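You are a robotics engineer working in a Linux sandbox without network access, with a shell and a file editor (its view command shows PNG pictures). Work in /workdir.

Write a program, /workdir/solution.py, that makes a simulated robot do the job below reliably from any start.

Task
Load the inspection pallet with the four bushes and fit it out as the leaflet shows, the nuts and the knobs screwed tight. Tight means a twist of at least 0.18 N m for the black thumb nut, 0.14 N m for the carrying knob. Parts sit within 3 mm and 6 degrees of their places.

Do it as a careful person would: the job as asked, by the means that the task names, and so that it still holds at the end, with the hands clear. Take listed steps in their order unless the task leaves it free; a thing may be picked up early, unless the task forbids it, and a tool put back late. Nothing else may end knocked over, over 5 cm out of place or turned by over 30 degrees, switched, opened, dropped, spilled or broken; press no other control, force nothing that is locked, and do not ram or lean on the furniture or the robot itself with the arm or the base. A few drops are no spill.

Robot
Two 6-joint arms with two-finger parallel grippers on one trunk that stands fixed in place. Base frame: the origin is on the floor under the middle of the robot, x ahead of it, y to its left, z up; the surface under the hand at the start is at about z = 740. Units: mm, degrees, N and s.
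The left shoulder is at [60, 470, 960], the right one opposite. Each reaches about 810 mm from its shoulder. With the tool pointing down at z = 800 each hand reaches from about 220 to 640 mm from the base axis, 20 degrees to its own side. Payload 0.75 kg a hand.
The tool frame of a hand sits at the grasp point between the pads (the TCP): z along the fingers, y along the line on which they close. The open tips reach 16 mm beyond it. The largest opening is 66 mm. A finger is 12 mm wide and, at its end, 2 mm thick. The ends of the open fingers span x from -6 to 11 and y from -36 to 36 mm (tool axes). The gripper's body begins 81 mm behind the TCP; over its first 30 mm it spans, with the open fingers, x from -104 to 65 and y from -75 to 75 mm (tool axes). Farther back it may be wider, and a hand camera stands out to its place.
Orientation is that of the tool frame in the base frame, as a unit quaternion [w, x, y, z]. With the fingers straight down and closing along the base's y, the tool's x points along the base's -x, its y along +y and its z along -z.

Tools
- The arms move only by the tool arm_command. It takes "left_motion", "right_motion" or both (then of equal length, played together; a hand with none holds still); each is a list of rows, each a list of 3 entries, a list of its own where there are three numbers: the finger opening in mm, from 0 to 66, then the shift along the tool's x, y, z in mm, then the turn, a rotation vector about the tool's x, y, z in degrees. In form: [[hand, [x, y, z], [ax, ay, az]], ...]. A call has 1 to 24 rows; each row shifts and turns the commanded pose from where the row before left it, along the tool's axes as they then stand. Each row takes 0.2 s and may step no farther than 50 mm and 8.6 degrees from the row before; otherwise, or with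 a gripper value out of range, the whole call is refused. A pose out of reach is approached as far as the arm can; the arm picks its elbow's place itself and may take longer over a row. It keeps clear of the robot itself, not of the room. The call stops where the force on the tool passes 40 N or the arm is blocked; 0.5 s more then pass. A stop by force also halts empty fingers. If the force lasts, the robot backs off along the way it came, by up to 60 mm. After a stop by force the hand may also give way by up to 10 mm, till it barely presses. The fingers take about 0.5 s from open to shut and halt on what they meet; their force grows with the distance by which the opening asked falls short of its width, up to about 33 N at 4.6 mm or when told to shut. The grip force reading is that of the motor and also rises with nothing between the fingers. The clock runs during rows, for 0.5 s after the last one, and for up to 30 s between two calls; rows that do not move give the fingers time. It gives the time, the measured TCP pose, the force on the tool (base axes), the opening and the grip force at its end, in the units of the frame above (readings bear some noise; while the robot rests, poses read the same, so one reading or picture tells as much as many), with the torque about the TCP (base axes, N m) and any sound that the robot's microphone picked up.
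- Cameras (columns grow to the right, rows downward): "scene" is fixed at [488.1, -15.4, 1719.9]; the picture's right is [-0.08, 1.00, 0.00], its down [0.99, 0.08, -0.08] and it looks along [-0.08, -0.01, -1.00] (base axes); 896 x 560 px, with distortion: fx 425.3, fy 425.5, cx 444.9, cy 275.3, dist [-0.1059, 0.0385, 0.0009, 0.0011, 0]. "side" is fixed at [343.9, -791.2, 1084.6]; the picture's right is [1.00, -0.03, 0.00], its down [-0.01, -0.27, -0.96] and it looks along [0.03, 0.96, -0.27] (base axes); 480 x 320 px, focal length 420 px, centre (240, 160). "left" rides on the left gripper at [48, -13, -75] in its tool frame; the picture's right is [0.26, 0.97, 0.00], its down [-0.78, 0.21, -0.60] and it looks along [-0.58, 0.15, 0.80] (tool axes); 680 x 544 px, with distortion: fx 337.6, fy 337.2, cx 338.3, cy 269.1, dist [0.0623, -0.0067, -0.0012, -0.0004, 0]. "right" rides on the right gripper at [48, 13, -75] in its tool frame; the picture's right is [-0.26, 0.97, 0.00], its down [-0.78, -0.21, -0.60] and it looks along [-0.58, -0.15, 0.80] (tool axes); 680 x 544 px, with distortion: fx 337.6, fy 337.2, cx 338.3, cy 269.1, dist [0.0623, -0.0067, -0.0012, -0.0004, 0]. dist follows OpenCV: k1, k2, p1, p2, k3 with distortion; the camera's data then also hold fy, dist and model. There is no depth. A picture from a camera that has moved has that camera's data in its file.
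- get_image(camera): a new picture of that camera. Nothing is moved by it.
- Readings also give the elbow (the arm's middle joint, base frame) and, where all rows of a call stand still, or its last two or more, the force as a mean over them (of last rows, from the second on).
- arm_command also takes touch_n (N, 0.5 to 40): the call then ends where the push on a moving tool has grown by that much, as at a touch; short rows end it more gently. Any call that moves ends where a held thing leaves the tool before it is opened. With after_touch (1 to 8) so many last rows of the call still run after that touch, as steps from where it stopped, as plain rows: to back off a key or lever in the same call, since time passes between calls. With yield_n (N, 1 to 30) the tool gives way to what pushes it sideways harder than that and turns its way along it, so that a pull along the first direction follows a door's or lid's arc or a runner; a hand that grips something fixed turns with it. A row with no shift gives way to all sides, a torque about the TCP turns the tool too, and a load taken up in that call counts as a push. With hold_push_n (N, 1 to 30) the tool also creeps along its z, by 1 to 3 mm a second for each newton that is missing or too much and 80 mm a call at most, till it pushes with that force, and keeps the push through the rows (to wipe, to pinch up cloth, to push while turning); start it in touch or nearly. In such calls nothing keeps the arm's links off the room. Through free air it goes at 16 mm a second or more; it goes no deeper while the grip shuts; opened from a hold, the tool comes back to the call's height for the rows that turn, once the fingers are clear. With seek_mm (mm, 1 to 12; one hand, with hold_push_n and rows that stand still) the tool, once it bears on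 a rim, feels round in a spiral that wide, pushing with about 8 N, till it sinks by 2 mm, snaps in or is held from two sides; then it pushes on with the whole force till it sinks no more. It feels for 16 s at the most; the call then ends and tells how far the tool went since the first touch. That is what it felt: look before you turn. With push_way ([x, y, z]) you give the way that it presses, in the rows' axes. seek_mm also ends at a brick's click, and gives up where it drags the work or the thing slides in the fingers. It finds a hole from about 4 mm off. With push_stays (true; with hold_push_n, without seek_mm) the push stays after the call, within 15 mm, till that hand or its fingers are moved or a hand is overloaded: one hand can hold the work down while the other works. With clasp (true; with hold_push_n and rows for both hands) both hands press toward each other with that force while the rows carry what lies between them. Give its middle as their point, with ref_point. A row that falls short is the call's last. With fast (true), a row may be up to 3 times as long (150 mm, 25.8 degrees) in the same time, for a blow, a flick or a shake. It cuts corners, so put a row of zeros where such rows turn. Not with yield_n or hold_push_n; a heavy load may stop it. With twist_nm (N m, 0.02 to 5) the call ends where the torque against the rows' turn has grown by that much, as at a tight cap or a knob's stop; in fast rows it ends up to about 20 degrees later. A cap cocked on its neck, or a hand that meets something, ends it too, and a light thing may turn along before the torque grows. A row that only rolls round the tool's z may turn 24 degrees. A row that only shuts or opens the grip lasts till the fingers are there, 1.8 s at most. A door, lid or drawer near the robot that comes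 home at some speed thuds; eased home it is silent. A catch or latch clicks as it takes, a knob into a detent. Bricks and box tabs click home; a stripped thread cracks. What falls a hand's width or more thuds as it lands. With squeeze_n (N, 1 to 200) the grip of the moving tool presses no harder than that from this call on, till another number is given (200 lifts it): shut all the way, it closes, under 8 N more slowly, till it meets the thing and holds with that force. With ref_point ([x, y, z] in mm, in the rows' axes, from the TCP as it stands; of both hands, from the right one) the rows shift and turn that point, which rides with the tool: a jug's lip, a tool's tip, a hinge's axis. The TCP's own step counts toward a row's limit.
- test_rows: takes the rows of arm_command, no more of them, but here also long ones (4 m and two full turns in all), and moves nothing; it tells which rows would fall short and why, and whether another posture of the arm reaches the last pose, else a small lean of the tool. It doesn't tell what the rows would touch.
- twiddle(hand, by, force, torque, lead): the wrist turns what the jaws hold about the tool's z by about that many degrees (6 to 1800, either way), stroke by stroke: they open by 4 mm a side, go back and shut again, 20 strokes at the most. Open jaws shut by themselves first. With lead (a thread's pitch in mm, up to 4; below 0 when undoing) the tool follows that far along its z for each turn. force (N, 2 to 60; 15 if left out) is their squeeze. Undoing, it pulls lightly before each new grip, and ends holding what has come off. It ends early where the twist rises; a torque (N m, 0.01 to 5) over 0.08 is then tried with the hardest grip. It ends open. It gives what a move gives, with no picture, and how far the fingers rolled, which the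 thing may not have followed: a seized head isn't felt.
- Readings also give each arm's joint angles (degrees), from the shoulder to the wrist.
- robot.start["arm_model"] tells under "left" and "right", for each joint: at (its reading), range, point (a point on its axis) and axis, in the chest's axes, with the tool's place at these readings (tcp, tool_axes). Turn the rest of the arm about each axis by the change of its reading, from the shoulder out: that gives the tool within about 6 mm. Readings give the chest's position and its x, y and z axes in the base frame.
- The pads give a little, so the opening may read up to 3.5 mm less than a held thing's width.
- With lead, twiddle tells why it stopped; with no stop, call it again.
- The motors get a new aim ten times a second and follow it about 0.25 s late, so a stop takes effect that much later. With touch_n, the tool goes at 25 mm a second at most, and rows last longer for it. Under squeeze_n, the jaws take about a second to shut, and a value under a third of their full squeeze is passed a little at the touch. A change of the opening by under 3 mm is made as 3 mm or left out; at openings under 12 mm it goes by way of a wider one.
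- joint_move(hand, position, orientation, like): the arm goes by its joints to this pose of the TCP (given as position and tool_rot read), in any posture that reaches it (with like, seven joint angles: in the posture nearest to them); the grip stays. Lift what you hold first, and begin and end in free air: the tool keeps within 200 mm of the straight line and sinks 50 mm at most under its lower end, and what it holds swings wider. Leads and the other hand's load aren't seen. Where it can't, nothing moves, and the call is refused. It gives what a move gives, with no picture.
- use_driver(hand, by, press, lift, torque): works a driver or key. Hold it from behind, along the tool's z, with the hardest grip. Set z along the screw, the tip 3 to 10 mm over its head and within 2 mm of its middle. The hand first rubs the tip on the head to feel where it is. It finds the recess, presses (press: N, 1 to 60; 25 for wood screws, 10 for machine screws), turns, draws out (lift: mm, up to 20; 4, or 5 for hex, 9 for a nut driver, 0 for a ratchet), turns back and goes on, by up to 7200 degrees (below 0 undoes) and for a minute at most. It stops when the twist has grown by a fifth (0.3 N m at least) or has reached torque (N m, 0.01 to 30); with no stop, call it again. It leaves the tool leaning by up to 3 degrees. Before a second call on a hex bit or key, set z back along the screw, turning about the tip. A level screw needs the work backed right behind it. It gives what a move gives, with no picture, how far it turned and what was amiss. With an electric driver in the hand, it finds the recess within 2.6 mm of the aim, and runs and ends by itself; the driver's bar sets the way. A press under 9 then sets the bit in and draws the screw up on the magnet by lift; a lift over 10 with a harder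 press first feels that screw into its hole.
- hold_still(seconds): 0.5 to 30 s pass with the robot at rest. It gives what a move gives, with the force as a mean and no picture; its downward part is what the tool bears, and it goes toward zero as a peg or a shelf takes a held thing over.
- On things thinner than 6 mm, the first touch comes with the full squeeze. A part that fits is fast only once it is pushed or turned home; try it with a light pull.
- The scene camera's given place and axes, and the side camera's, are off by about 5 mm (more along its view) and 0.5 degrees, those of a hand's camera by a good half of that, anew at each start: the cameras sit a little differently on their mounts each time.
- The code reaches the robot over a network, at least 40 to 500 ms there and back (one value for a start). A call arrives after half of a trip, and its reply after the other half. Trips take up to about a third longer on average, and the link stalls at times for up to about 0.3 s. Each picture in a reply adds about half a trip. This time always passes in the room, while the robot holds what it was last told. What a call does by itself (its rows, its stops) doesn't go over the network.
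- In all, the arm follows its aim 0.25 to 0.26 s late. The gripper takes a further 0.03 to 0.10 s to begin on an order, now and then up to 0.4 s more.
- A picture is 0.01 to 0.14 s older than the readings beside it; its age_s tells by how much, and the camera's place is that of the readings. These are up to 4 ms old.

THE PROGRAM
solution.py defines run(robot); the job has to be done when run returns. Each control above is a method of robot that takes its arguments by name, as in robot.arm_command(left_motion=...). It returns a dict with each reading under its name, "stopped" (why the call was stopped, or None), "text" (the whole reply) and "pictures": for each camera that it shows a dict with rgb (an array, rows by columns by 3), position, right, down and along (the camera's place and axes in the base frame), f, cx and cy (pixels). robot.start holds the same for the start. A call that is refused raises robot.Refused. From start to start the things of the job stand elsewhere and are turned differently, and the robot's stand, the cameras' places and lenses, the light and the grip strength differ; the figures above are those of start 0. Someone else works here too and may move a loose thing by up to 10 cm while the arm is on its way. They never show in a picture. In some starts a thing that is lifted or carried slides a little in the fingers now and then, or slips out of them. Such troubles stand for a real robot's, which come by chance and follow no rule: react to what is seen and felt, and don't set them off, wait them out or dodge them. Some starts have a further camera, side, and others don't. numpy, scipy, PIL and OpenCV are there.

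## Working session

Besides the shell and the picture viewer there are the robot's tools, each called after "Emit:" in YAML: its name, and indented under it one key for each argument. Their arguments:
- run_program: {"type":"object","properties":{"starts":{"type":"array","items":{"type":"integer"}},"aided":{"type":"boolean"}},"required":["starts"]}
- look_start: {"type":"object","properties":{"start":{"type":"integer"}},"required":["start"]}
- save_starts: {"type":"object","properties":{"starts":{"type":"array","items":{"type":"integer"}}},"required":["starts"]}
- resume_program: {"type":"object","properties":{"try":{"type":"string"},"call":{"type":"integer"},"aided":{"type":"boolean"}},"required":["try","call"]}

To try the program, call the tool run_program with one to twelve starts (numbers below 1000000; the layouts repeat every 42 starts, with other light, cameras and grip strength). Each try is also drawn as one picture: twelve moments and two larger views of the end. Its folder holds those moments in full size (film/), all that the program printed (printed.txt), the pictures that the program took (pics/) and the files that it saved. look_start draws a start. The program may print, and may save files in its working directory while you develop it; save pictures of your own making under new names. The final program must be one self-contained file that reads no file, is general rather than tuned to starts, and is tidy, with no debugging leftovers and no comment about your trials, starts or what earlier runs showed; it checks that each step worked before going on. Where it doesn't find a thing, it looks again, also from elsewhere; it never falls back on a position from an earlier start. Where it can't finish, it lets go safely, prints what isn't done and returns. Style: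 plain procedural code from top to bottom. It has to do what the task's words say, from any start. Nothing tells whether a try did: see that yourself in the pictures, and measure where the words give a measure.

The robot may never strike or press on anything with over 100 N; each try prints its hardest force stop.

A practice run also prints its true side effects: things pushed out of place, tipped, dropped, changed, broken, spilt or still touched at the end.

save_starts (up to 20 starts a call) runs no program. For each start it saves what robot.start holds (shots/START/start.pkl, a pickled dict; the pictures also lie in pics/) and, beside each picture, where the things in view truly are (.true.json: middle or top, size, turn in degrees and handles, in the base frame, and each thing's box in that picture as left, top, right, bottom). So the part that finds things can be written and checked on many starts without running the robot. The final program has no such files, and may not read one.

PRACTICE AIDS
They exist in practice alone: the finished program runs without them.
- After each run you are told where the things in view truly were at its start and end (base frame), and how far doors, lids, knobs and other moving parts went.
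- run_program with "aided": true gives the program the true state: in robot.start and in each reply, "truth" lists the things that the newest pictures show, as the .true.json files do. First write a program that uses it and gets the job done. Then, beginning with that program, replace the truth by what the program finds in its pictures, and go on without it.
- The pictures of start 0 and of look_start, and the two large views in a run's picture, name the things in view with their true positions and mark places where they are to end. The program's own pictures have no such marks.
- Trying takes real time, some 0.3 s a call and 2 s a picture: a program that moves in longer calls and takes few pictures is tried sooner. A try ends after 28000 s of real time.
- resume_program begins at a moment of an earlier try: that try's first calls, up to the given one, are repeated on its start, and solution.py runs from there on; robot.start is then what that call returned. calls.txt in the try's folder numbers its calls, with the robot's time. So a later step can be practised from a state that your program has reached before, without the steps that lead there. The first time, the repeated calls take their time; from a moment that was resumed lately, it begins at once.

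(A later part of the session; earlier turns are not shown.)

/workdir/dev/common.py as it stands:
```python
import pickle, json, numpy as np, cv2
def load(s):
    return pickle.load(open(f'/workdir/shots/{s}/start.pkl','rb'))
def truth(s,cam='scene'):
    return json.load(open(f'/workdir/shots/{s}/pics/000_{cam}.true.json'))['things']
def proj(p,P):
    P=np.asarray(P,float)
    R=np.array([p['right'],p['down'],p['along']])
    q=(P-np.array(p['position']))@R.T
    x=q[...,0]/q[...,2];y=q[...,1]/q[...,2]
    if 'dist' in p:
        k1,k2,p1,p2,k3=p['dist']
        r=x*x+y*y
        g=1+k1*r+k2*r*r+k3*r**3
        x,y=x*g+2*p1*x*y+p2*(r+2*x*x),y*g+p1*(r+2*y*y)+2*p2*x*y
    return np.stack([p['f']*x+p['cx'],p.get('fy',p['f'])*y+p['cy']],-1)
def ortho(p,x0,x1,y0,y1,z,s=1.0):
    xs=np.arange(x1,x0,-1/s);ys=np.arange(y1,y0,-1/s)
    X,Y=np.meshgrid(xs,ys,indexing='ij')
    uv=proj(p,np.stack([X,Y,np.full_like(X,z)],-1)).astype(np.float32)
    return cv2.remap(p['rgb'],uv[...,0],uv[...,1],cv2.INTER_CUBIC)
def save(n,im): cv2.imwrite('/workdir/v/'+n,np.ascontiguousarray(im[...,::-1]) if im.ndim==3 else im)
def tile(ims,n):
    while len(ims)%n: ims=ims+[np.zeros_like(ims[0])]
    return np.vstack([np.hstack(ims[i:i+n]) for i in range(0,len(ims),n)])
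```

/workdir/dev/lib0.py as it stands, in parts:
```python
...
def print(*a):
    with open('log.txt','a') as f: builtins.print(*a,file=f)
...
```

View /workdir/v/m.png

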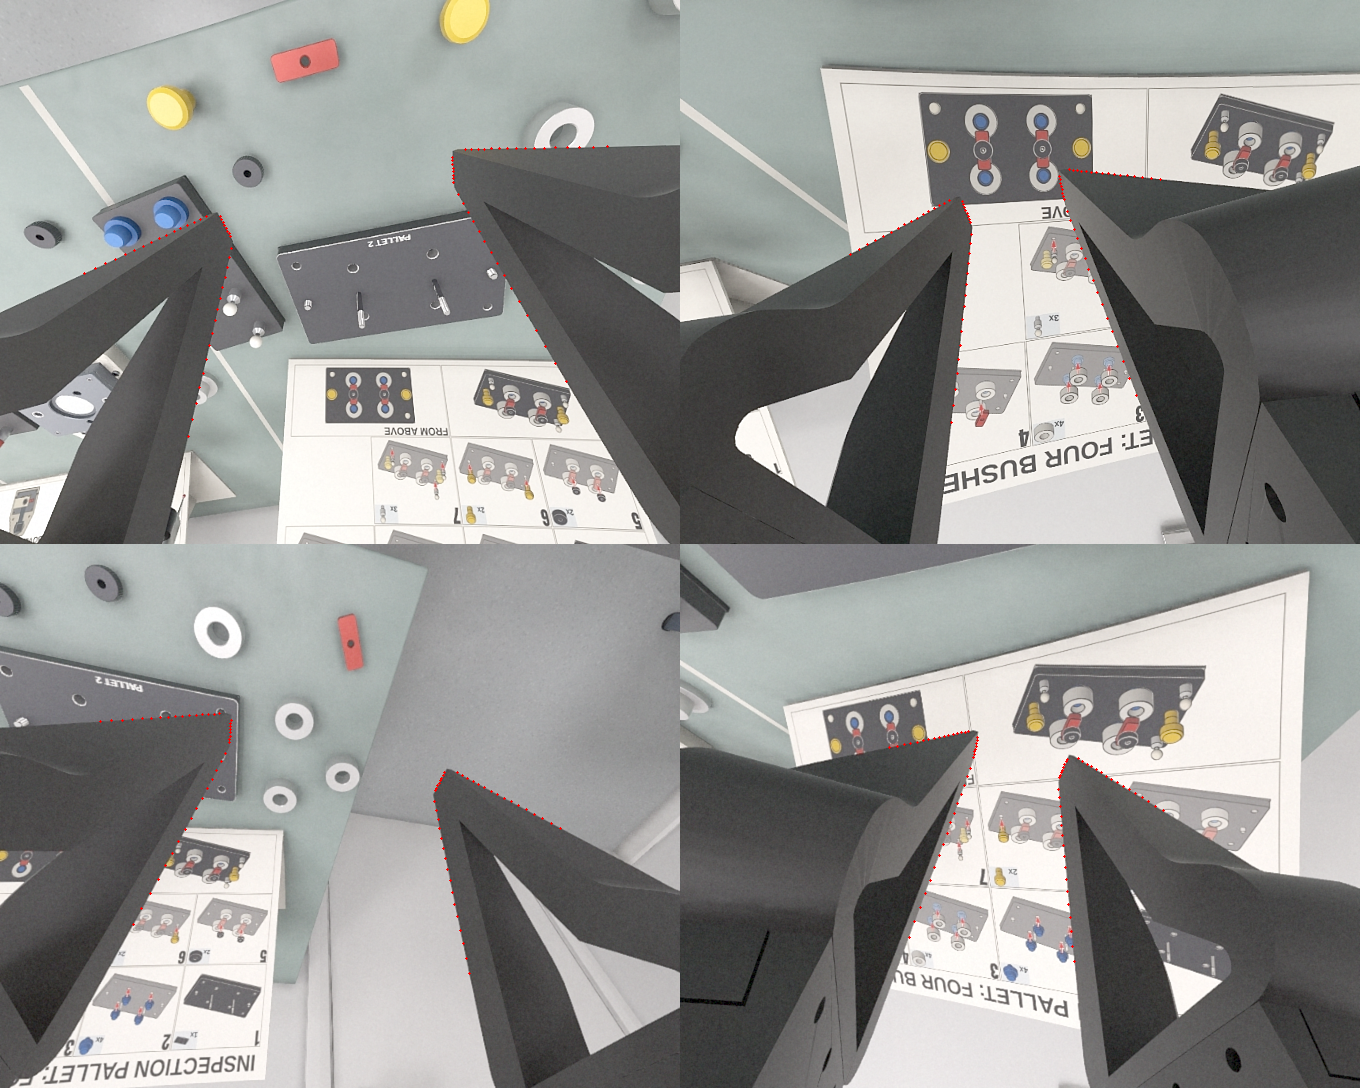

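```bash
mkdir -p /workdir/src; cd /workdir/src; cat > 10_geometry.py <<'E'


# ---------------------------------------------------------------- geometry

def turn(vector):
    """Rotation matrix of a rotation vector in degrees."""
    return cv2.Rodrigues(np.radians(np.asarray(vector, float)))[0]


def turn_of(matrix):
    """Rotation vector, in degrees, of a rotation matrix."""
    return Rotation.from_matrix(matrix).as_rotvec(degrees=True)


def frame(position=(0, 0, 0), axes=np.eye(3)):
    pose = np.eye(4)
    pose[:3, :3], pose[:3, 3] = axes, position
    return pose


def upright(x, y, z, yaw=0.0):
    return frame((x, y, z), turn((0, 0, yaw)))


def carry(pose, points):
    return np.asarray(points, float) @ pose[:3, :3].T + pose[:3, 3]


def shifted(pose, by):
    return frame(by) @ pose


def raised(pose, by):
    return shifted(pose, (0, 0, by))


def twist(change, pivot):
    """The motion that turns about the pivot by change[3:] and shifts by change[:3]."""
    axes = turn(change[3:])
    return frame(pivot - axes @ pivot + change[:3], axes)


def twist_of(motion, pivot):
    return np.r_[carry(motion, pivot) - pivot, turn_of(motion[:3, :3])]


def heading(vector):
    return np.degrees(np.arctan2(vector[1], vector[0]))


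def wrapped(angle, period=360.0):
    return (angle + period / 2) % period - period / 2


def tilt_of(pose):
    return np.degrees(np.arccos(np.clip(pose[2, 2], -1, 1)))


def ring(count):
    angle = (np.arange(count) + 0.5) * 2 * np.pi / count
    return np.stack([np.cos(angle), np.sin(angle), 0 * angle], 1)


def tool_axes(yaw, lean):
    """Fingers down, leaning away from the camera's side towards the heading yaw."""
    return turn((0, 0, yaw)) @ turn((0, 180 - lean, 0))


def wrist_of(hand, pose):
    return pose[:3, 3] - WRIST * pose[:3, 2] - SHOULDER[hand]


def joints_of(hand, pose):
    wrist = wrist_of(hand, pose)
    upper, kink = np.hypot(LINK, ELBOW), np.arctan2(ELBOW, LINK)
    bend = np.arccos(np.clip((wrist @ wrist - upper ** 2 - LINK ** 2) / (2 * upper * LINK), -1, 0.995))
    lift = np.arctan2(norm(wrist[:2]), wrist[2]) - np.arctan2(LINK * np.sin(bend), upper + LINK * np.cos(bend))
    q = np.r_[heading(wrist), np.degrees([lift - kink, bend + kink])]
    m = (turn((0, 0, q[0])) @ turn((0, q[1] + q[2], 0))).T @ pose[:3, :3]
    return np.r_[q, np.degrees([np.arctan2(m[1, 2], m[0, 2]), np.arccos(np.clip(m[2, 2], -1, 1)),
                                np.arctan2(m[2, 1], -m[2, 0])])]


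def pose_of(hand, q):
    axes = turn((0, 0, q[0])) @ turn((0, q[1], 0))
    position = SHOULDER[hand] + axes @ (ELBOW, 0, LINK)
    axes = axes @ turn((0, q[2], 0))
    position = position + axes[:, 2] * LINK
    axes = axes @ turn((0, 0, q[3])) @ turn((0, q[4], 0))
    return frame(position + axes[:, 2] * WRIST, axes @ turn((0, 0, q[5])))
E
cat > 00_head.py <<'E'
"""Load the inspection pallet: mandrels, bushes, clamps, nuts, knobs and datum balls."""
import cv2
import numpy as np
from numpy.linalg import inv, norm
from scipy.spatial.transform import Rotation

# The robot (mm, degrees).
HANDS = ("left", "right")
SHOULDER = {"left": np.array([60.0, 470.0, 960.0]), "right": np.array([60.0, -470.0, 960.0])}
LINK, ELBOW, WRIST = 300.0, 59.55, 199.7
TIP_X, TIP_Z = 3.1, 15.5

# The pallet, in its own frame: x along it, z = 0 on its top.
TABLE, DECK = 740.0, 758.0
MANDREL_HOLES = [(-42, 36), (42, 36), (-42, -36), (42, -36)]
BALL_HOLES = [(-100, 52), (-100, -52), (100, -52)]
LONG_STUDS = [(-42, 0), (42, 0)]
SHORT_STUDS = [(-100, 0), (100, 0)]

# Colour channels in which an edge is sought, as weights of red, green and blue.
LIGHT = np.array([1, 1, 1]) / 3
BLUE, RED, YELLOW = np.array([-1, 0, 1]), np.array([1, -1, 0]), np.array([0.5, 0.5, -1])

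# Round parts as (radius, height) from their seat upwards.
SPHERE = [(7 * np.sin(a), 28 - 7 * np.cos(a)) for a in np.radians(np.arange(24, 181, 12))]
PROFILE = {
    "mandrel": [(4, -11), (5, -10), (5, -0.01), (14, 0), (14, 8), (9.75, 8.01), (9.75, 19), (7.3, 22)],
    "ball": [(3, -11), (4, -10), (4, -0.01), (7, 0), (7, 13), (2.5, 18), (2.5, 21.4)] + SPHERE,
    "bush": [(22, 0), (22, 22)],
    "nut": [(7, 0), (7, 3.99), (13, 4), (13, 14)],
    "knob": [(8, 0), (8, 24), (14, 26), (14, 37), (11, 40)],
}
E
cat > 20_edges.py <<'E'


# ---------------------------------------------------------------- fitting shapes to pictures

def view_of(picture, pose=None):
    """A picture with its lens and the camera's pose (columns: right, down, along)."""
    if pose is None:
        pose = frame(picture["position"], np.array([picture[k] for k in ("right", "down", "along")]).T)
    return {"pose": pose, "rgb": cv2.GaussianBlur(picture["rgb"].astype(np.float32), (0, 0), 0.7),
            "focal": np.array([picture["f"], picture.get("fy", picture["f"])]),
            "centre": np.array([picture["cx"], picture["cy"]]), "dist": picture.get("dist", np.zeros(5)),
            "hidden": np.zeros(picture["rgb"].shape[:2], np.uint8)}


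def project(view, points):
    local = (np.asarray(points, float) - view["pose"][:3, 3]) @ view["pose"][:3, :3]
    depth = np.maximum(local[..., 2], 0.55 * np.hypot(local[..., 0], local[..., 1]) + 1e-6)
    x, y = local[..., 0] / depth, local[..., 1] / depth
    k1, k2, p1, p2, k3 = view["dist"]
    r = x * x + y * y
    gain = 1 + r * (k1 + r * (k2 + r * k3))
    bent = np.stack([x * gain + 2 * p1 * x * y + p2 * (r + 2 * x * x),
                     y * gain + 2 * p2 * x * y + p1 * (r + 2 * y * y)], -1)
    return bent * view["focal"] + view["centre"]


def sample(image, pixels, outside=0):
    return cv2.remap(image, pixels.astype(np.float32), None, cv2.INTER_LINEAR,
                     borderMode=cv2.BORDER_CONSTANT, borderValue=outside)


def blot(mask, view, points, margin=2):
    """Mark the outline round the points in the mask."""
    hull = cv2.convexHull(project(view, points).round().astype(np.int32))
    cv2.fillConvexPoly(mask, hull, 255)
    cv2.polylines(mask, [hull], True, 255, 2 * margin)


def edges(points, along, outward, channel, signed=True):
    """Edge samples as rows: point, tangent, outward way, channel that falls outwards, whether it must fall."""
    columns = [np.broadcast_to(np.asarray(c, float), np.shape(points)) for c in (points, along, outward, channel)]
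    return np.hstack(columns + [np.full((len(points), 1), float(signed))])


def circle_edges(centre, radius, channel, count=36, signed=True):
    out = ring(count)
    return edges(centre + radius * out, np.cross((0, 0, 1), out), out, channel, signed)


def line_edges(start, end, outward, channel, count, signed=True):
    way = np.subtract(end, start)
    return edges(start + np.outer((np.arange(count) + 0.5) / count, way), way / norm(way), outward, channel, signed)


def flank_edges(foot, radius, height, eye, channel, count):
    """The two flanks of an upright cylinder as the eye sees them."""
    towards = (eye - foot) * (1, 1, 0)
    far = max(norm(towards), radius + 0.1)
    sides = []
    for sign in (1, -1):
        out = turn((0, 0, sign * np.degrees(np.arccos(radius / far)))) @ towards / max(norm(towards), 1e-6)
        sides.append(line_edges(foot + radius * out, foot + radius * out + (0, 0, height), out, channel, count))
    return np.vstack(sides)


def moved_edges(pose, model):
    axes = pose[:3, :3].T
    return np.hstack([carry(pose, model[:, :3]), model[:, 3:6] @ axes, model[:, 6:9] @ axes, model[:, 9:]])


def solid(kind, points):
    """Whether points, in the part's frame, lie inside it."""
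    if kind == "clamp":
        return (np.abs(points - (0, 0, 5)) < (24.7, 8.7, 4.8)).all(-1)
    radius, height = np.array(PROFILE[kind]).T
    return norm(points[..., :2], axis=-1) < np.interp(points[..., 2], height, radius, left=0, right=0) - 0.15


def unblocked(kind, model, eye, outline):
    """The samples that the part itself does not hide; with outline, only those on its silhouette."""
    rays = eye - model[:, :3]
    rays /= norm(rays, axis=1)[:, None]
    steps = np.geomspace(1.0, 40, 16)
    steps = np.r_[steps, -steps] if outline else steps
    return model[~solid(kind, model[:, None, :3] + steps[:, None] * rays[:, None]).any(1)]


def part_edges(kind, eye):
    """The edges of a part that show from the eye, both in the part's frame."""
    up = np.array([0.0, 0.0, 1.0])
    outline, inner = [], []
    if kind == "clamp":
        for sign in (1, -1):
            for z in (0.2, 9.8):
                outline.append(line_edges((-22, 8.8 * sign, z), (22, 8.8 * sign, z), (0, sign, z - 5), RED, 24))
                outline.append(line_edges((24.8 * sign, -6.5, z), (24.8 * sign, 6.5, z), (sign, 0, z - 5), RED, 14))
        inner.append(circle_edges(9.4 * up, BORE["clamp"], -RED, 28))
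    elif kind == "ball":
        towards = eye - BALL_Z * up
        far = norm(towards)
        facing = Rotation.align_vectors([towards], [up])[0].as_matrix()
        limb = circle_edges(up * BALL_R ** 2 / far, BALL_R * np.sqrt(1 - (BALL_R / far) ** 2), LIGHT, 56)
        outline.append(moved_edges(frame(BALL_Z * up, facing), limb))
        radius, height = PROFILE[kind][4]
        inner.append(circle_edges(height * up, radius, LIGHT, 44))
        inner.append(circle_edges(0 * up, radius, LIGHT, 36, signed=False))
    elif kind == "bush":
        inner.append(circle_edges(21.8 * up, 21.8, LIGHT, 72))
        inner.append(circle_edges(21.3 * up, BORE["bush"], -LIGHT, 40))
    else:
        channel = {"mandrel": BLUE, "knob": YELLOW, "nut": -LIGHT}[kind]
        profile = PROFILE[kind]
        for radius, height in profile:
            outline.append(circle_edges(height * up, radius, channel, int(4 * radius)))
        for (radius, low), (next_radius, high) in zip(profile, profile[1:]):
            if radius == next_radius:
                outline.append(flank_edges(low * up, radius, high - low, eye, channel, int(0.7 * (high - low)) + 1))
        if kind == "nut":
            inner.append(circle_edges(14 * up, BORE["nut"], -LIGHT, 24))
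        else:
            inner += [circle_edges(profile[i][1] * up, profile[i][0], LIGHT, 36, signed=False)
                      for i in ((-1, 4) if kind == "mandrel" else (-1, -2))]
    seen = [unblocked(kind, np.vstack(group), eye, group is outline) for group in (outline, inner) if group]
    if outline and kind != "ball":
        rim = seen[0]
        across = np.cross(rim[:, 3:6], eye - rim[:, :3])
        middle = (0, 0, 5) if kind == "clamp" else rim[:, :3] * up
        rim[:, 6:9] = across * np.sign((across * (rim[:, :3] - middle)).sum(1))[:, None] / norm(across, axis=1)[:, None]
    return np.vstack(seen)


def edge_pixels(view, model, hidden):
    """Where the samples fall in the picture, their outward normals there and whether they can be seen."""
    at = project(view, model[:, :3])
    along = project(view, model[:, :3] + 0.1 * model[:, 3:6]) - at
    normal = along[:, ::-1] * (1, -1) / (norm(along, axis=1)[:, None] + 1e-12)
    normal *= np.sign(((project(view, model[:, :3] + 0.1 * model[:, 6:9]) - at) * normal).sum(1))[:, None]
    inside = ((at > 4) & (at < np.array(hidden.shape[::-1]) - 5)).all(1)
    return at, normal, inside & (sample(hidden, at[None], 255)[0] == 0)


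def find_edges(view, model, at, normal, reach, hidden):
    """For each sample, the offset along its normal of the likeliest edge within reach, and its strength."""
    steps = np.arange(-reach - 1.5, reach + 1.6, 0.5)
    line = at[:, None] + steps[:, None] * normal[:, None]
    side = (normal[:, ::-1] * (1, -1))[:, None]
    line = np.clip(line, 1, np.array(hidden.shape[::-1]) - 2)
    colours = sum(sample(view["rgb"], line + k * side) for k in (-1, 0, 1)) / 3
    level = (colours * model[:, None, 9:12]).sum(-1)
    fall = level[:, :-2] - level[:, 2:]
    fall = np.where(model[:, 12:] > 0, fall, np.abs(fall))
    before, here, after = fall[:, :-2], fall[:, 1:-1], fall[:, 2:]
    peak = (here >= before) & (here > after) & (sample(hidden, line[:, 2:-2], 255) == 0)
    merit = peak * np.maximum(here, 0) / (np.abs(here) + 8) * np.exp(-0.5 * (steps[2:-2] / reach) ** 2)
    pick = np.arange(len(at)), merit.argmax(1)
    fine = 0.25 * (before[pick] - after[pick]) / np.minimum(before[pick] - 2 * here[pick] + after[pick], -1e-6)
    return steps[2:-2][pick[1]] + np.clip(fine, -0.5, 0.5), here[pick] * peak[pick]


def fit_edges(view, shape, pose, pivot, spread, hidden, change=np.zeros(6), reaches=(9, 6, 4, 2.5, 2, 2)):
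    """Move a shape from its expected pose onto the edges in the picture.

    shape(eye) gives the samples in the shape's frame; spread is the covariance of the twist about the pivot.
    """
    prior = inv(spread)
    result = {"pose": pose, "change": change, "spread": spread, "hits": 0, "share": 0.0, "merit": -1e9}
    for reach in reaches:
        now = twist(change, pivot) @ pose
        model = moved_edges(now, shape(carry(inv(now), view["pose"][:3, 3])))
        if len(model) < 12:
            return result
        at, normal, seen = edge_pixels(view, model, hidden)
        if seen.sum() < 12:
            return result
        model, at, normal = model[seen], at[seen], normal[seen]
        offset, strength = find_edges(view, model, at, normal, reach, hidden)
        slope = np.stack([((project(view, model[:, :3] + 0.05 * e) - at) * normal).sum(1) / 0.05
                          for e in np.eye(3)], 1)
        slope = np.hstack([slope, np.radians(np.cross(model[:, :3] - pivot - change[:3], slope))])
        trust = np.clip((strength - 1.0) / 4, 0, 1)
        step = np.zeros(6)
        for scale in (1.0, 0.5, 0.3, 0.25):
            miss = offset - slope @ step
            weight = trust / (1 + (miss / (scale * reach)) ** 2) ** 2 / max(0.8, 0.3 * reach) ** 2
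            knowledge = (slope.T * weight) @ slope + prior
            step = np.linalg.solve(knowledge, slope.T @ (weight * offset) - prior @ change)
        change = change + step
    hits = (np.abs(offset - slope @ step) < 1.0) & (strength > 2.0)
    view["drawn"] = view.get("drawn", [])  # DBG
    return {"pose": twist(change, pivot) @ pose, "change": change, "spread": inv(knowledge),
            "marks": (at + offset[:, None] * normal, hits, at, normal),  # DBG
            "hits": int(hits.sum()), "share": hits.mean(), "merit": hits.sum() - 0.5 * change @ prior @ change}
E
cat >> 00_head.py <<'E'
BALL_R, BALL_Z = 7.0, 28.0
BORE = {"clamp": 3.75, "bush": 10.2, "nut": 3.4}
E
cd ../dev; cat > S.py <<'E'
import glob
for _f in sorted(glob.glob('/workdir/src/[0-9]*.py')): exec(compile(open(_f).read(),_f,'exec'))
E
cat > shape.py <<'E'
import S,json,sys
from S import *
from common import save,tile
np.set_printoptions(suppress=True,linewidth=200,precision=2)
D='../runs/005_start17/pics/'
def V(n,h='right'):
    p=json.load(open(D+n+f'_{h}.json'));p['rgb']=cv2.imread(D+n+f'_{h}.png')[...,::-1].copy();v=view_of(p)
    piv=v['pose'][:3,3]+90*v['pose'][:3,2];v['pose']=twist(np.array([-4,5,-3.5,-.6,-2.3,2.5] if h=='right' else [-3.3,2.4,-1,-.9,-1,1.6]),piv)@v['pose'];return v
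C=[('mandrel','037',(363,-276,759)),('mandrel','039',(363,-276,759)),('mandrel','039',(416,-268,759)),('knob','044',(345,-135,740)),('knob','046',(345,-135,740)),('ball','051',(470,-260,759)),('ball','053',(470,-260,759)),('clamp','058',(324,-15,740,37)),('clamp','060',(324,-15,740,37))]
import glob
fl=[f[-12:-9] for f in sorted(glob.glob(D+'*left.png'))][-4:]
C+=[('bush',fl[0],(347,154,740)),('bush',fl[1],(347,154,740)),('nut',fl[2],(417,181,740)),('nut',fl[3],(417,181,740))]
ims=[];rng=np.random.default_rng(0)
for k,n,p in C:
    v=V(n,'left' if n in fl else 'right');T=upright(*p);sp=np.diag([5,5,3,.7,.7,3])**2
    r=max((fit_edges(v,lambda e:part_edges(k,e),T,T[:3,3],sp,v['hidden'],np.r_[rng.normal(size=2)*4,0,0,0,0]) for i in range(10)),key=lambda r:r['merit'])
    print(k,n,r['change'],r['hits'],round(r['share'],2),np.sqrt(np.diag(r['spread'])))
    m,hit,at,_=r['marks'];c=(at.max(0)+at.min(0))/2;w=int((at.max(0)-at.min(0)).max()+16);s=450/w
    im=cv2.warpAffine((255*(v['rgb']/255)**.7).astype(np.uint8),np.array([[s,0,225-s*c[0]],[0,s,225-s*c[1]]]),(450,450),flags=cv2.INTER_CUBIC)
    for a,h in zip(at,hit):cv2.circle(im,tuple(((a-c)*s+225).round().astype(int).tolist()),2,(0,255,0) if h else (255,0,255),-1)
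    ims.append(im)
save('m.png',tile(ims[:2]+ims[3:],4))
E
python3 shape.py
```

```text
mandrel 037 [-1.99  1.14 -2.83  0.24 -1.3   0.01] 122 0.84 [0.13 0.06 0.3  0.31 0.39 2.99]
mandrel 039 [ 1.33 -1.7  -5.18  0.04 -0.07 -0.  ] 116 0.76 [0.25 0.13 0.26 0.41 0.54 3.  ]
mandrel 039 [ 3.42 -2.92 -5.24 -0.18  0.03 -0.  ] 124 0.75 [0.56 0.19 0.34 0.45 0.57 3.  ]
knob 044 [-0.67  0.89 -3.6  -0.18 -0.34  0.  ] 149 0.96 [0.18 0.17 0.23 0.28 0.26 3.  ]
knob 046 [ 2.21 -1.49 -4.52 -0.19 -0.41 -0.  ] 163 0.96 [0.17 0.14 0.17 0.16 0.18 3.  ]
ball 051 [-1.6   1.31 -4.37  0.14 -0.72 -0.  ] 83 1.0 [0.24 0.1  0.75 0.25 0.44 3.  ]
ball 053 [-0.7  -1.7  -4.8   0.28  0.07  0.  ] 91 0.86 [0.39 0.16 0.38 0.31 0.47 3.  ]
clamp 058 [-1.45  0.09 -1.62 -0.47  0.57 -0.44] 97 0.93 [0.12 0.11 0.28 0.61 0.55 0.2 ]
clamp 060 [ 1.77 -1.66 -3.11 -0.49  0.14 -1.03] 79 0.76 [0.27 0.3  0.33 0.43 0.47 0.26]
bush 091 [-0.45  0.91 -3.51 -0.4   0.48 -0.  ] 101 0.9 [0.25 0.2  0.3  0.5  0.47 3.  ]
bush 094 [ 0.62  1.06 -2.69 -0.12 -1.03 -0.  ] 72 1.0 [0.3  0.25 0.25 0.28 0.27 2.99]
nut 098 [-0.8   1.17 -3.33 -0.03 -0.02  0.01] 97 1.0 [0.22 0.14 0.43 0.56 0.57 3.  ]
nut 101 [ 1.52  1.03 -3.79  0.26  0.04  0.  ] 77 0.79 [0.46 0.29 0.39 0.54 0.51 3.  ]
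```

View /workdir/v/m.png

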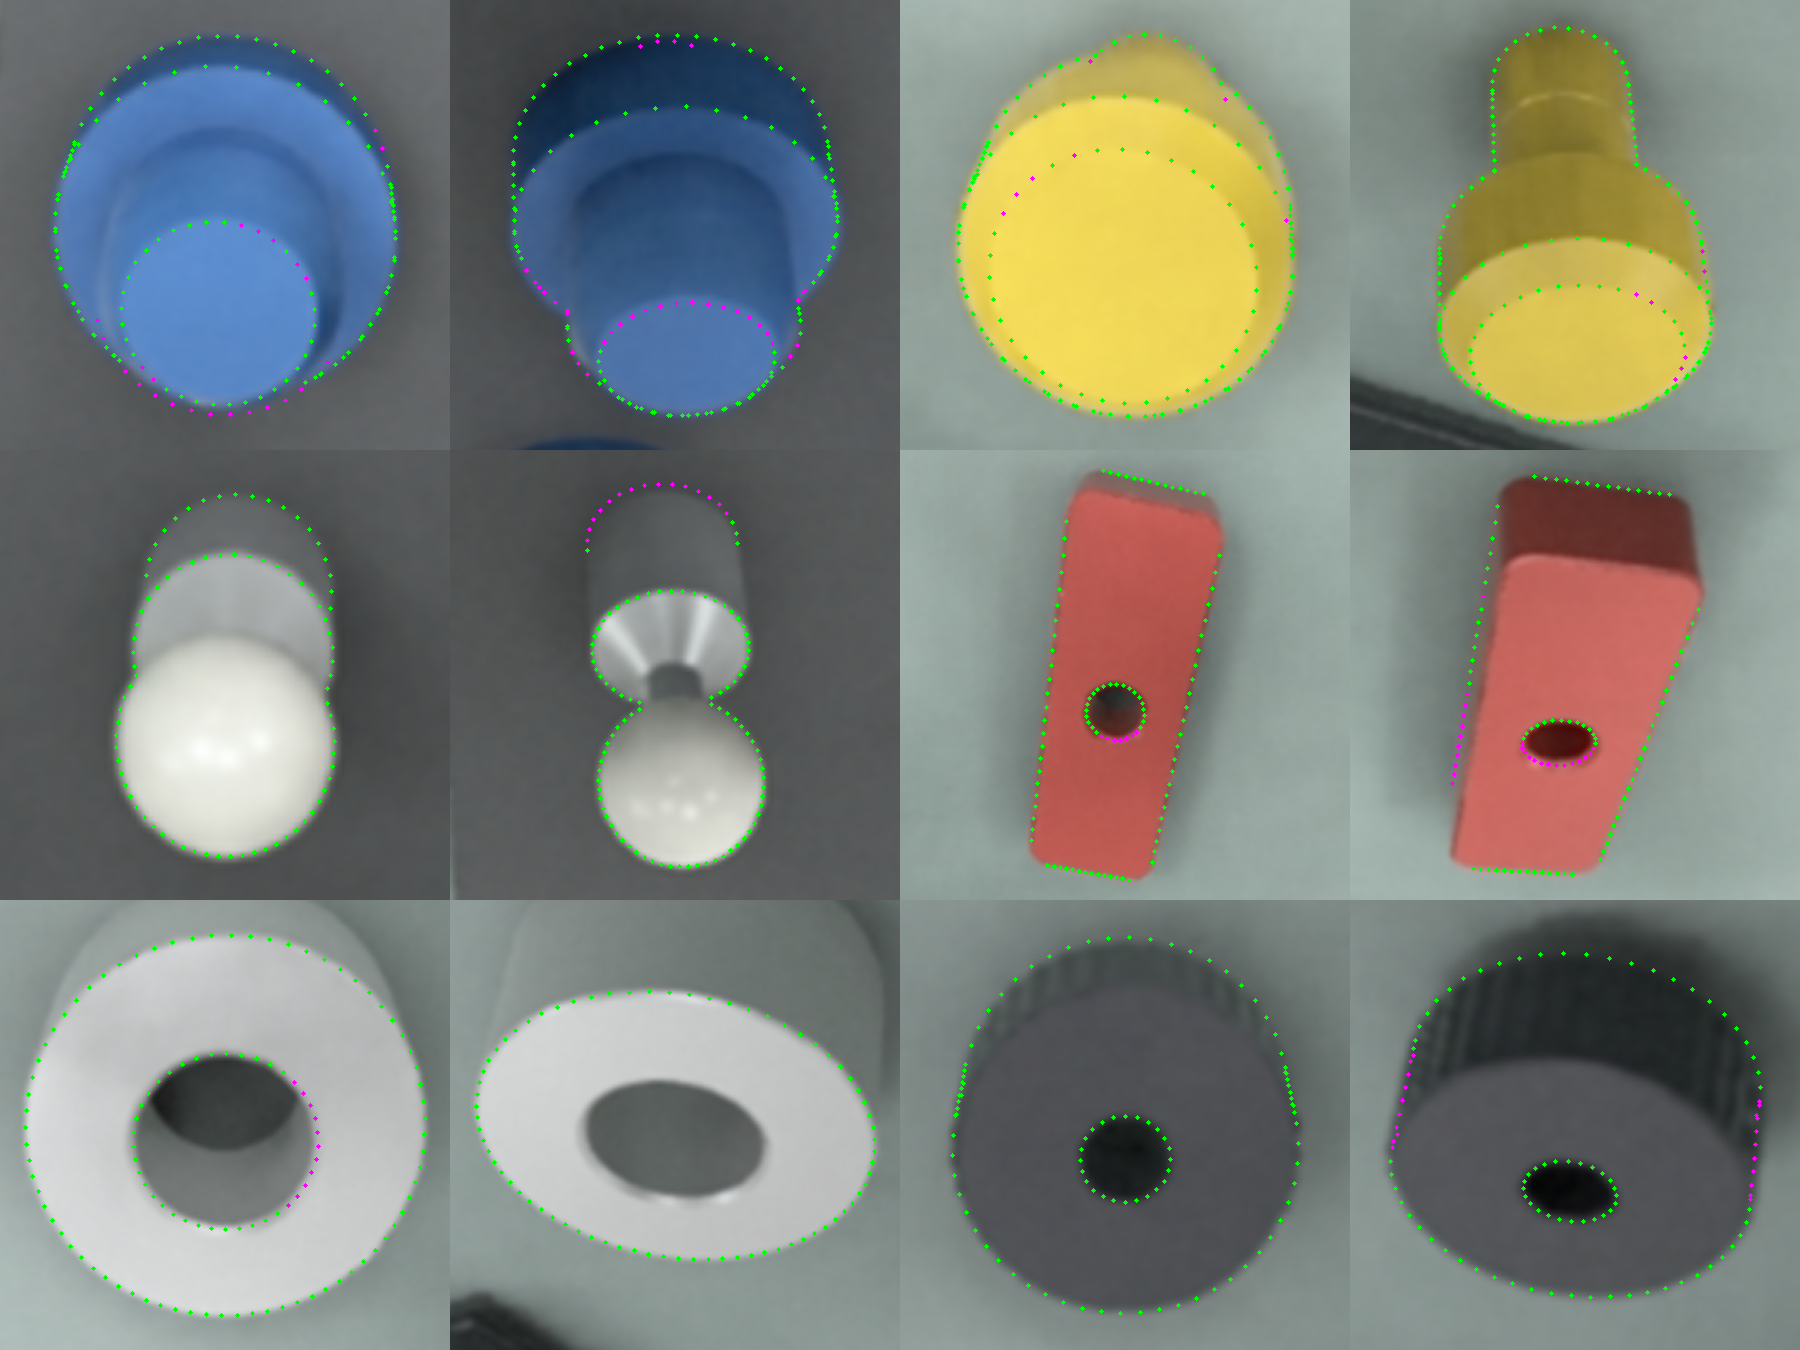

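```bash
cd /workdir; ls -la . src dev runs v | head -120; cat src/00_head.py src/10_geometry.py
```

```text
.:
total 44
drwxr-xr-x  9 agent agent 4096 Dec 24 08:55 .
drwxr-xr-x 22 root  root  4096 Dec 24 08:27 ..
drwxr-xr-x  2 agent agent 4096 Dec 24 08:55 dev
drwxr-xr-x  2 agent agent 4096 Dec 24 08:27 pics
drwxr-xr-x 10 agent agent 4096 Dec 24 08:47 runs
drwxr-xr-x 42 agent agent 4096 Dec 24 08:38 shots
-rw-r--r--  1 agent agent 5339 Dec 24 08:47 solution.py
drwxr-xr-x  2 agent agent 4096 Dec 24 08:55 src
drwxr-xr-x  3 agent agent 4096 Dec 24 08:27 start0
drwxr-xr-x  2 agent agent 4096 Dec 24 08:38 v

dev:
total 152436
drwxr-xr-x 2 agent agent      4096 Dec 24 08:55 .
drwxr-xr-x 9 agent agent      4096 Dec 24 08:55 ..
-rw-r--r-- 1 agent agent       108 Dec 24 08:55 S.py
-rw-r--r-- 1 agent agent       735 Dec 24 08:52 a.py
-rw-r--r-- 1 agent agent      1156 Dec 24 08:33 common.py
-rw-r--r-- 1 agent agent      3355 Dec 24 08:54 fing.py
-rw-r--r-- 1 agent agent      1622 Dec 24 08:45 geo0.py
-rw-r--r-- 1 agent agent      1205 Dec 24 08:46 geo1.py
-rw-r--r-- 1 agent agent       262 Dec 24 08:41 kin.py
-rw-r--r-- 1 agent agent      3475 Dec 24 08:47 lib0.py
-rw-r--r-- 1 agent agent       572 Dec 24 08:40 mont.py
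-rw-r--r-- 1 agent agent 156039387 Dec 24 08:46 obs.pkl
-rw-r--r-- 1 agent agent      1733 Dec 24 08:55 shape.py
-rw-r--r-- 1 agent agent      2598 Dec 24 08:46 vis0.py

runs:
total 40
drwxr-xr-x 10 agent agent 4096 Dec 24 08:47 .
drwxr-xr-x  9 agent agent 4096 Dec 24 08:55 ..
drwxr-xr-x  3 agent agent 4096 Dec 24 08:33 002_start1
drwxr-xr-x  4 agent agent 4096 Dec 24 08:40 004_start0
drwxr-xr-x  4 agent agent 4096 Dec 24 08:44 005_start1
drwxr-xr-x  4 agent agent 4096 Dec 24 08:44 005_start17
drwxr-xr-x  4 agent agent 4096 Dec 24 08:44 005_start25
drwxr-xr-x  4 agent agent 4096 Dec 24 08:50 006_start11
drwxr-xr-x  4 agent agent 4096 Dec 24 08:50 006_start27
drwxr-xr-x  4 agent agent 4096 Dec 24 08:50 006_start6

src:
total 28
drwxr-xr-x 2 agent agent  4096 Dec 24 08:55 .
drwxr-xr-x 9 agent agent  4096 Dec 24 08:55 ..
-rw-r--r-- 1 agent agent  1473 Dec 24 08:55 00_head.py
-rw-r--r-- 1 agent agent  2745 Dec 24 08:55 10_geometry.py
-rw-r--r-- 1 agent agent 10007 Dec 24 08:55 20_edges.py

v:
total 4356
drwxr-xr-x 2 agent agent    4096 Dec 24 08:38 .
drwxr-xr-x 9 agent agent    4096 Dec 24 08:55 ..
-rw-r--r-- 1 agent agent 1532576 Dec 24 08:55 m.png
-rw-r--r-- 1 agent agent 2915770 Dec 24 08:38 m2.png
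"""Load the inspection pallet: mandrels, bushes, clamps, nuts, knobs and datum balls."""
import cv2
import numpy as np
from numpy.linalg import inv, norm
from scipy.spatial.transform import Rotation

# The robot (mm, degrees).
HANDS = ("left", "right")
SHOULDER = {"left": np.array([60.0, 470.0, 960.0]), "right": np.array([60.0, -470.0, 960.0])}
LINK, ELBOW, WRIST = 300.0, 59.55, 199.7
TIP_X, TIP_Z = 3.1, 15.5

# The pallet, in its own frame: x along it, z = 0 on its top.
TABLE, DECK = 740.0, 758.0
MANDREL_HOLES = [(-42, 36), (42, 36), (-42, -36), (42, -36)]
BALL_HOLES = [(-100, 52), (-100, -52), (100, -52)]
LONG_STUDS = [(-42, 0), (42, 0)]
SHORT_STUDS = [(-100, 0), (100, 0)]

# Colour channels in which an edge is sought, as weights of red, green and blue.
LIGHT = np.array([1, 1, 1]) / 3
BLUE, RED, YELLOW = np.array([-1, 0, 1]), np.array([1, -1, 0]), np.array([0.5, 0.5, -1])

# Round parts as (radius, height) from their seat upwards.
SPHERE = [(7 * np.sin(a), 28 - 7 * np.cos(a)) for a in np.radians(np.arange(24, 181, 12))]
PROFILE = {
    "mandrel": [(4, -11), (5, -10), (5, -0.01), (14, 0), (14, 8), (9.75, 8.01), (9.75, 19), (7.3, 22)],
    "ball": [(3, -11), (4, -10), (4, -0.01), (7, 0), (7, 13), (2.5, 18), (2.5, 21.4)] + SPHERE,
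    "bush": [(22, 0), (22, 22)],
    "nut": [(7, 0), (7, 3.99), (13, 4), (13, 14)],
    "knob": [(8, 0), (8, 24), (14, 26), (14, 37), (11, 40)],
}
BALL_R, BALL_Z = 7.0, 28.0
BORE = {"clamp": 3.75, "bush": 10.2, "nut": 3.4}


# ---------------------------------------------------------------- geometry

def turn(vector):
    """Rotation matrix of a rotation vector in degrees."""
    return cv2.Rodrigues(np.radians(np.asarray(vector, float)))[0]


def turn_of(matrix):
    """Rotation vector, in degrees, of a rotation matrix."""
    return Rotation.from_matrix(matrix).as_rotvec(degrees=True)


def frame(position=(0, 0, 0), axes=np.eye(3)):
    pose = np.eye(4)
    pose[:3, :3], pose[:3, 3] = axes, position
    return pose


def upright(x, y, z, yaw=0.0):
    return frame((x, y, z), turn((0, 0, yaw)))


def carry(pose, points):
    return np.asarray(points, float) @ pose[:3, :3].T + pose[:3, 3]


def shifted(pose, by):
    return frame(by) @ pose


def raised(pose, by):
    return shifted(pose, (0, 0, by))


def twist(change, pivot):
    """The motion that turns about the pivot by change[3:] and shifts by change[:3]."""
    axes = turn(change[3:])
    return frame(pivot - axes @ pivot + change[:3], axes)


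def twist_of(motion, pivot):
    return np.r_[carry(motion, pivot) - pivot, turn_of(motion[:3, :3])]


def heading(vector):
    return np.degrees(np.arctan2(vector[1], vector[0]))


def wrapped(angle, period=360.0):
    return (angle + period / 2) % period - period / 2


def tilt_of(pose):
    return np.degrees(np.arccos(np.clip(pose[2, 2], -1, 1)))


def ring(count):
    angle = (np.arange(count) + 0.5) * 2 * np.pi / count
    return np.stack([np.cos(angle), np.sin(angle), 0 * angle], 1)


def tool_axes(yaw, lean):
    """Fingers down, leaning away from the camera's side towards the heading yaw."""
    return turn((0, 0, yaw)) @ turn((0, 180 - lean, 0))


def wrist_of(hand, pose):
    return pose[:3, 3] - WRIST * pose[:3, 2] - SHOULDER[hand]


def joints_of(hand, pose):
    wrist = wrist_of(hand, pose)
    upper, kink = np.hypot(LINK, ELBOW), np.arctan2(ELBOW, LINK)
    bend = np.arccos(np.clip((wrist @ wrist - upper ** 2 - LINK ** 2) / (2 * upper * LINK), -1, 0.995))
    lift = np.arctan2(norm(wrist[:2]), wrist[2]) - np.arctan2(LINK * np.sin(bend), upper + LINK * np.cos(bend))
    q = np.r_[heading(wrist), np.degrees([lift - kink, bend + kink])]
    m = (turn((0, 0, q[0])) @ turn((0, q[1] + q[2], 0))).T @ pose[:3, :3]
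    return np.r_[q, np.degrees([np.arctan2(m[1, 2], m[0, 2]), np.arccos(np.clip(m[2, 2], -1, 1)),
                                np.arctan2(m[2, 1], -m[2, 0])])]


def pose_of(hand, q):
    axes = turn((0, 0, q[0])) @ turn((0, q[1], 0))
    position = SHOULDER[hand] + axes @ (ELBOW, 0, LINK)
    axes = axes @ turn((0, q[2], 0))
    position = position + axes[:, 2] * LINK
    axes = axes @ turn((0, 0, q[3])) @ turn((0, q[4], 0))
    return frame(position + axes[:, 2] * WRIST, axes @ turn((0, 0, q[5])))
```

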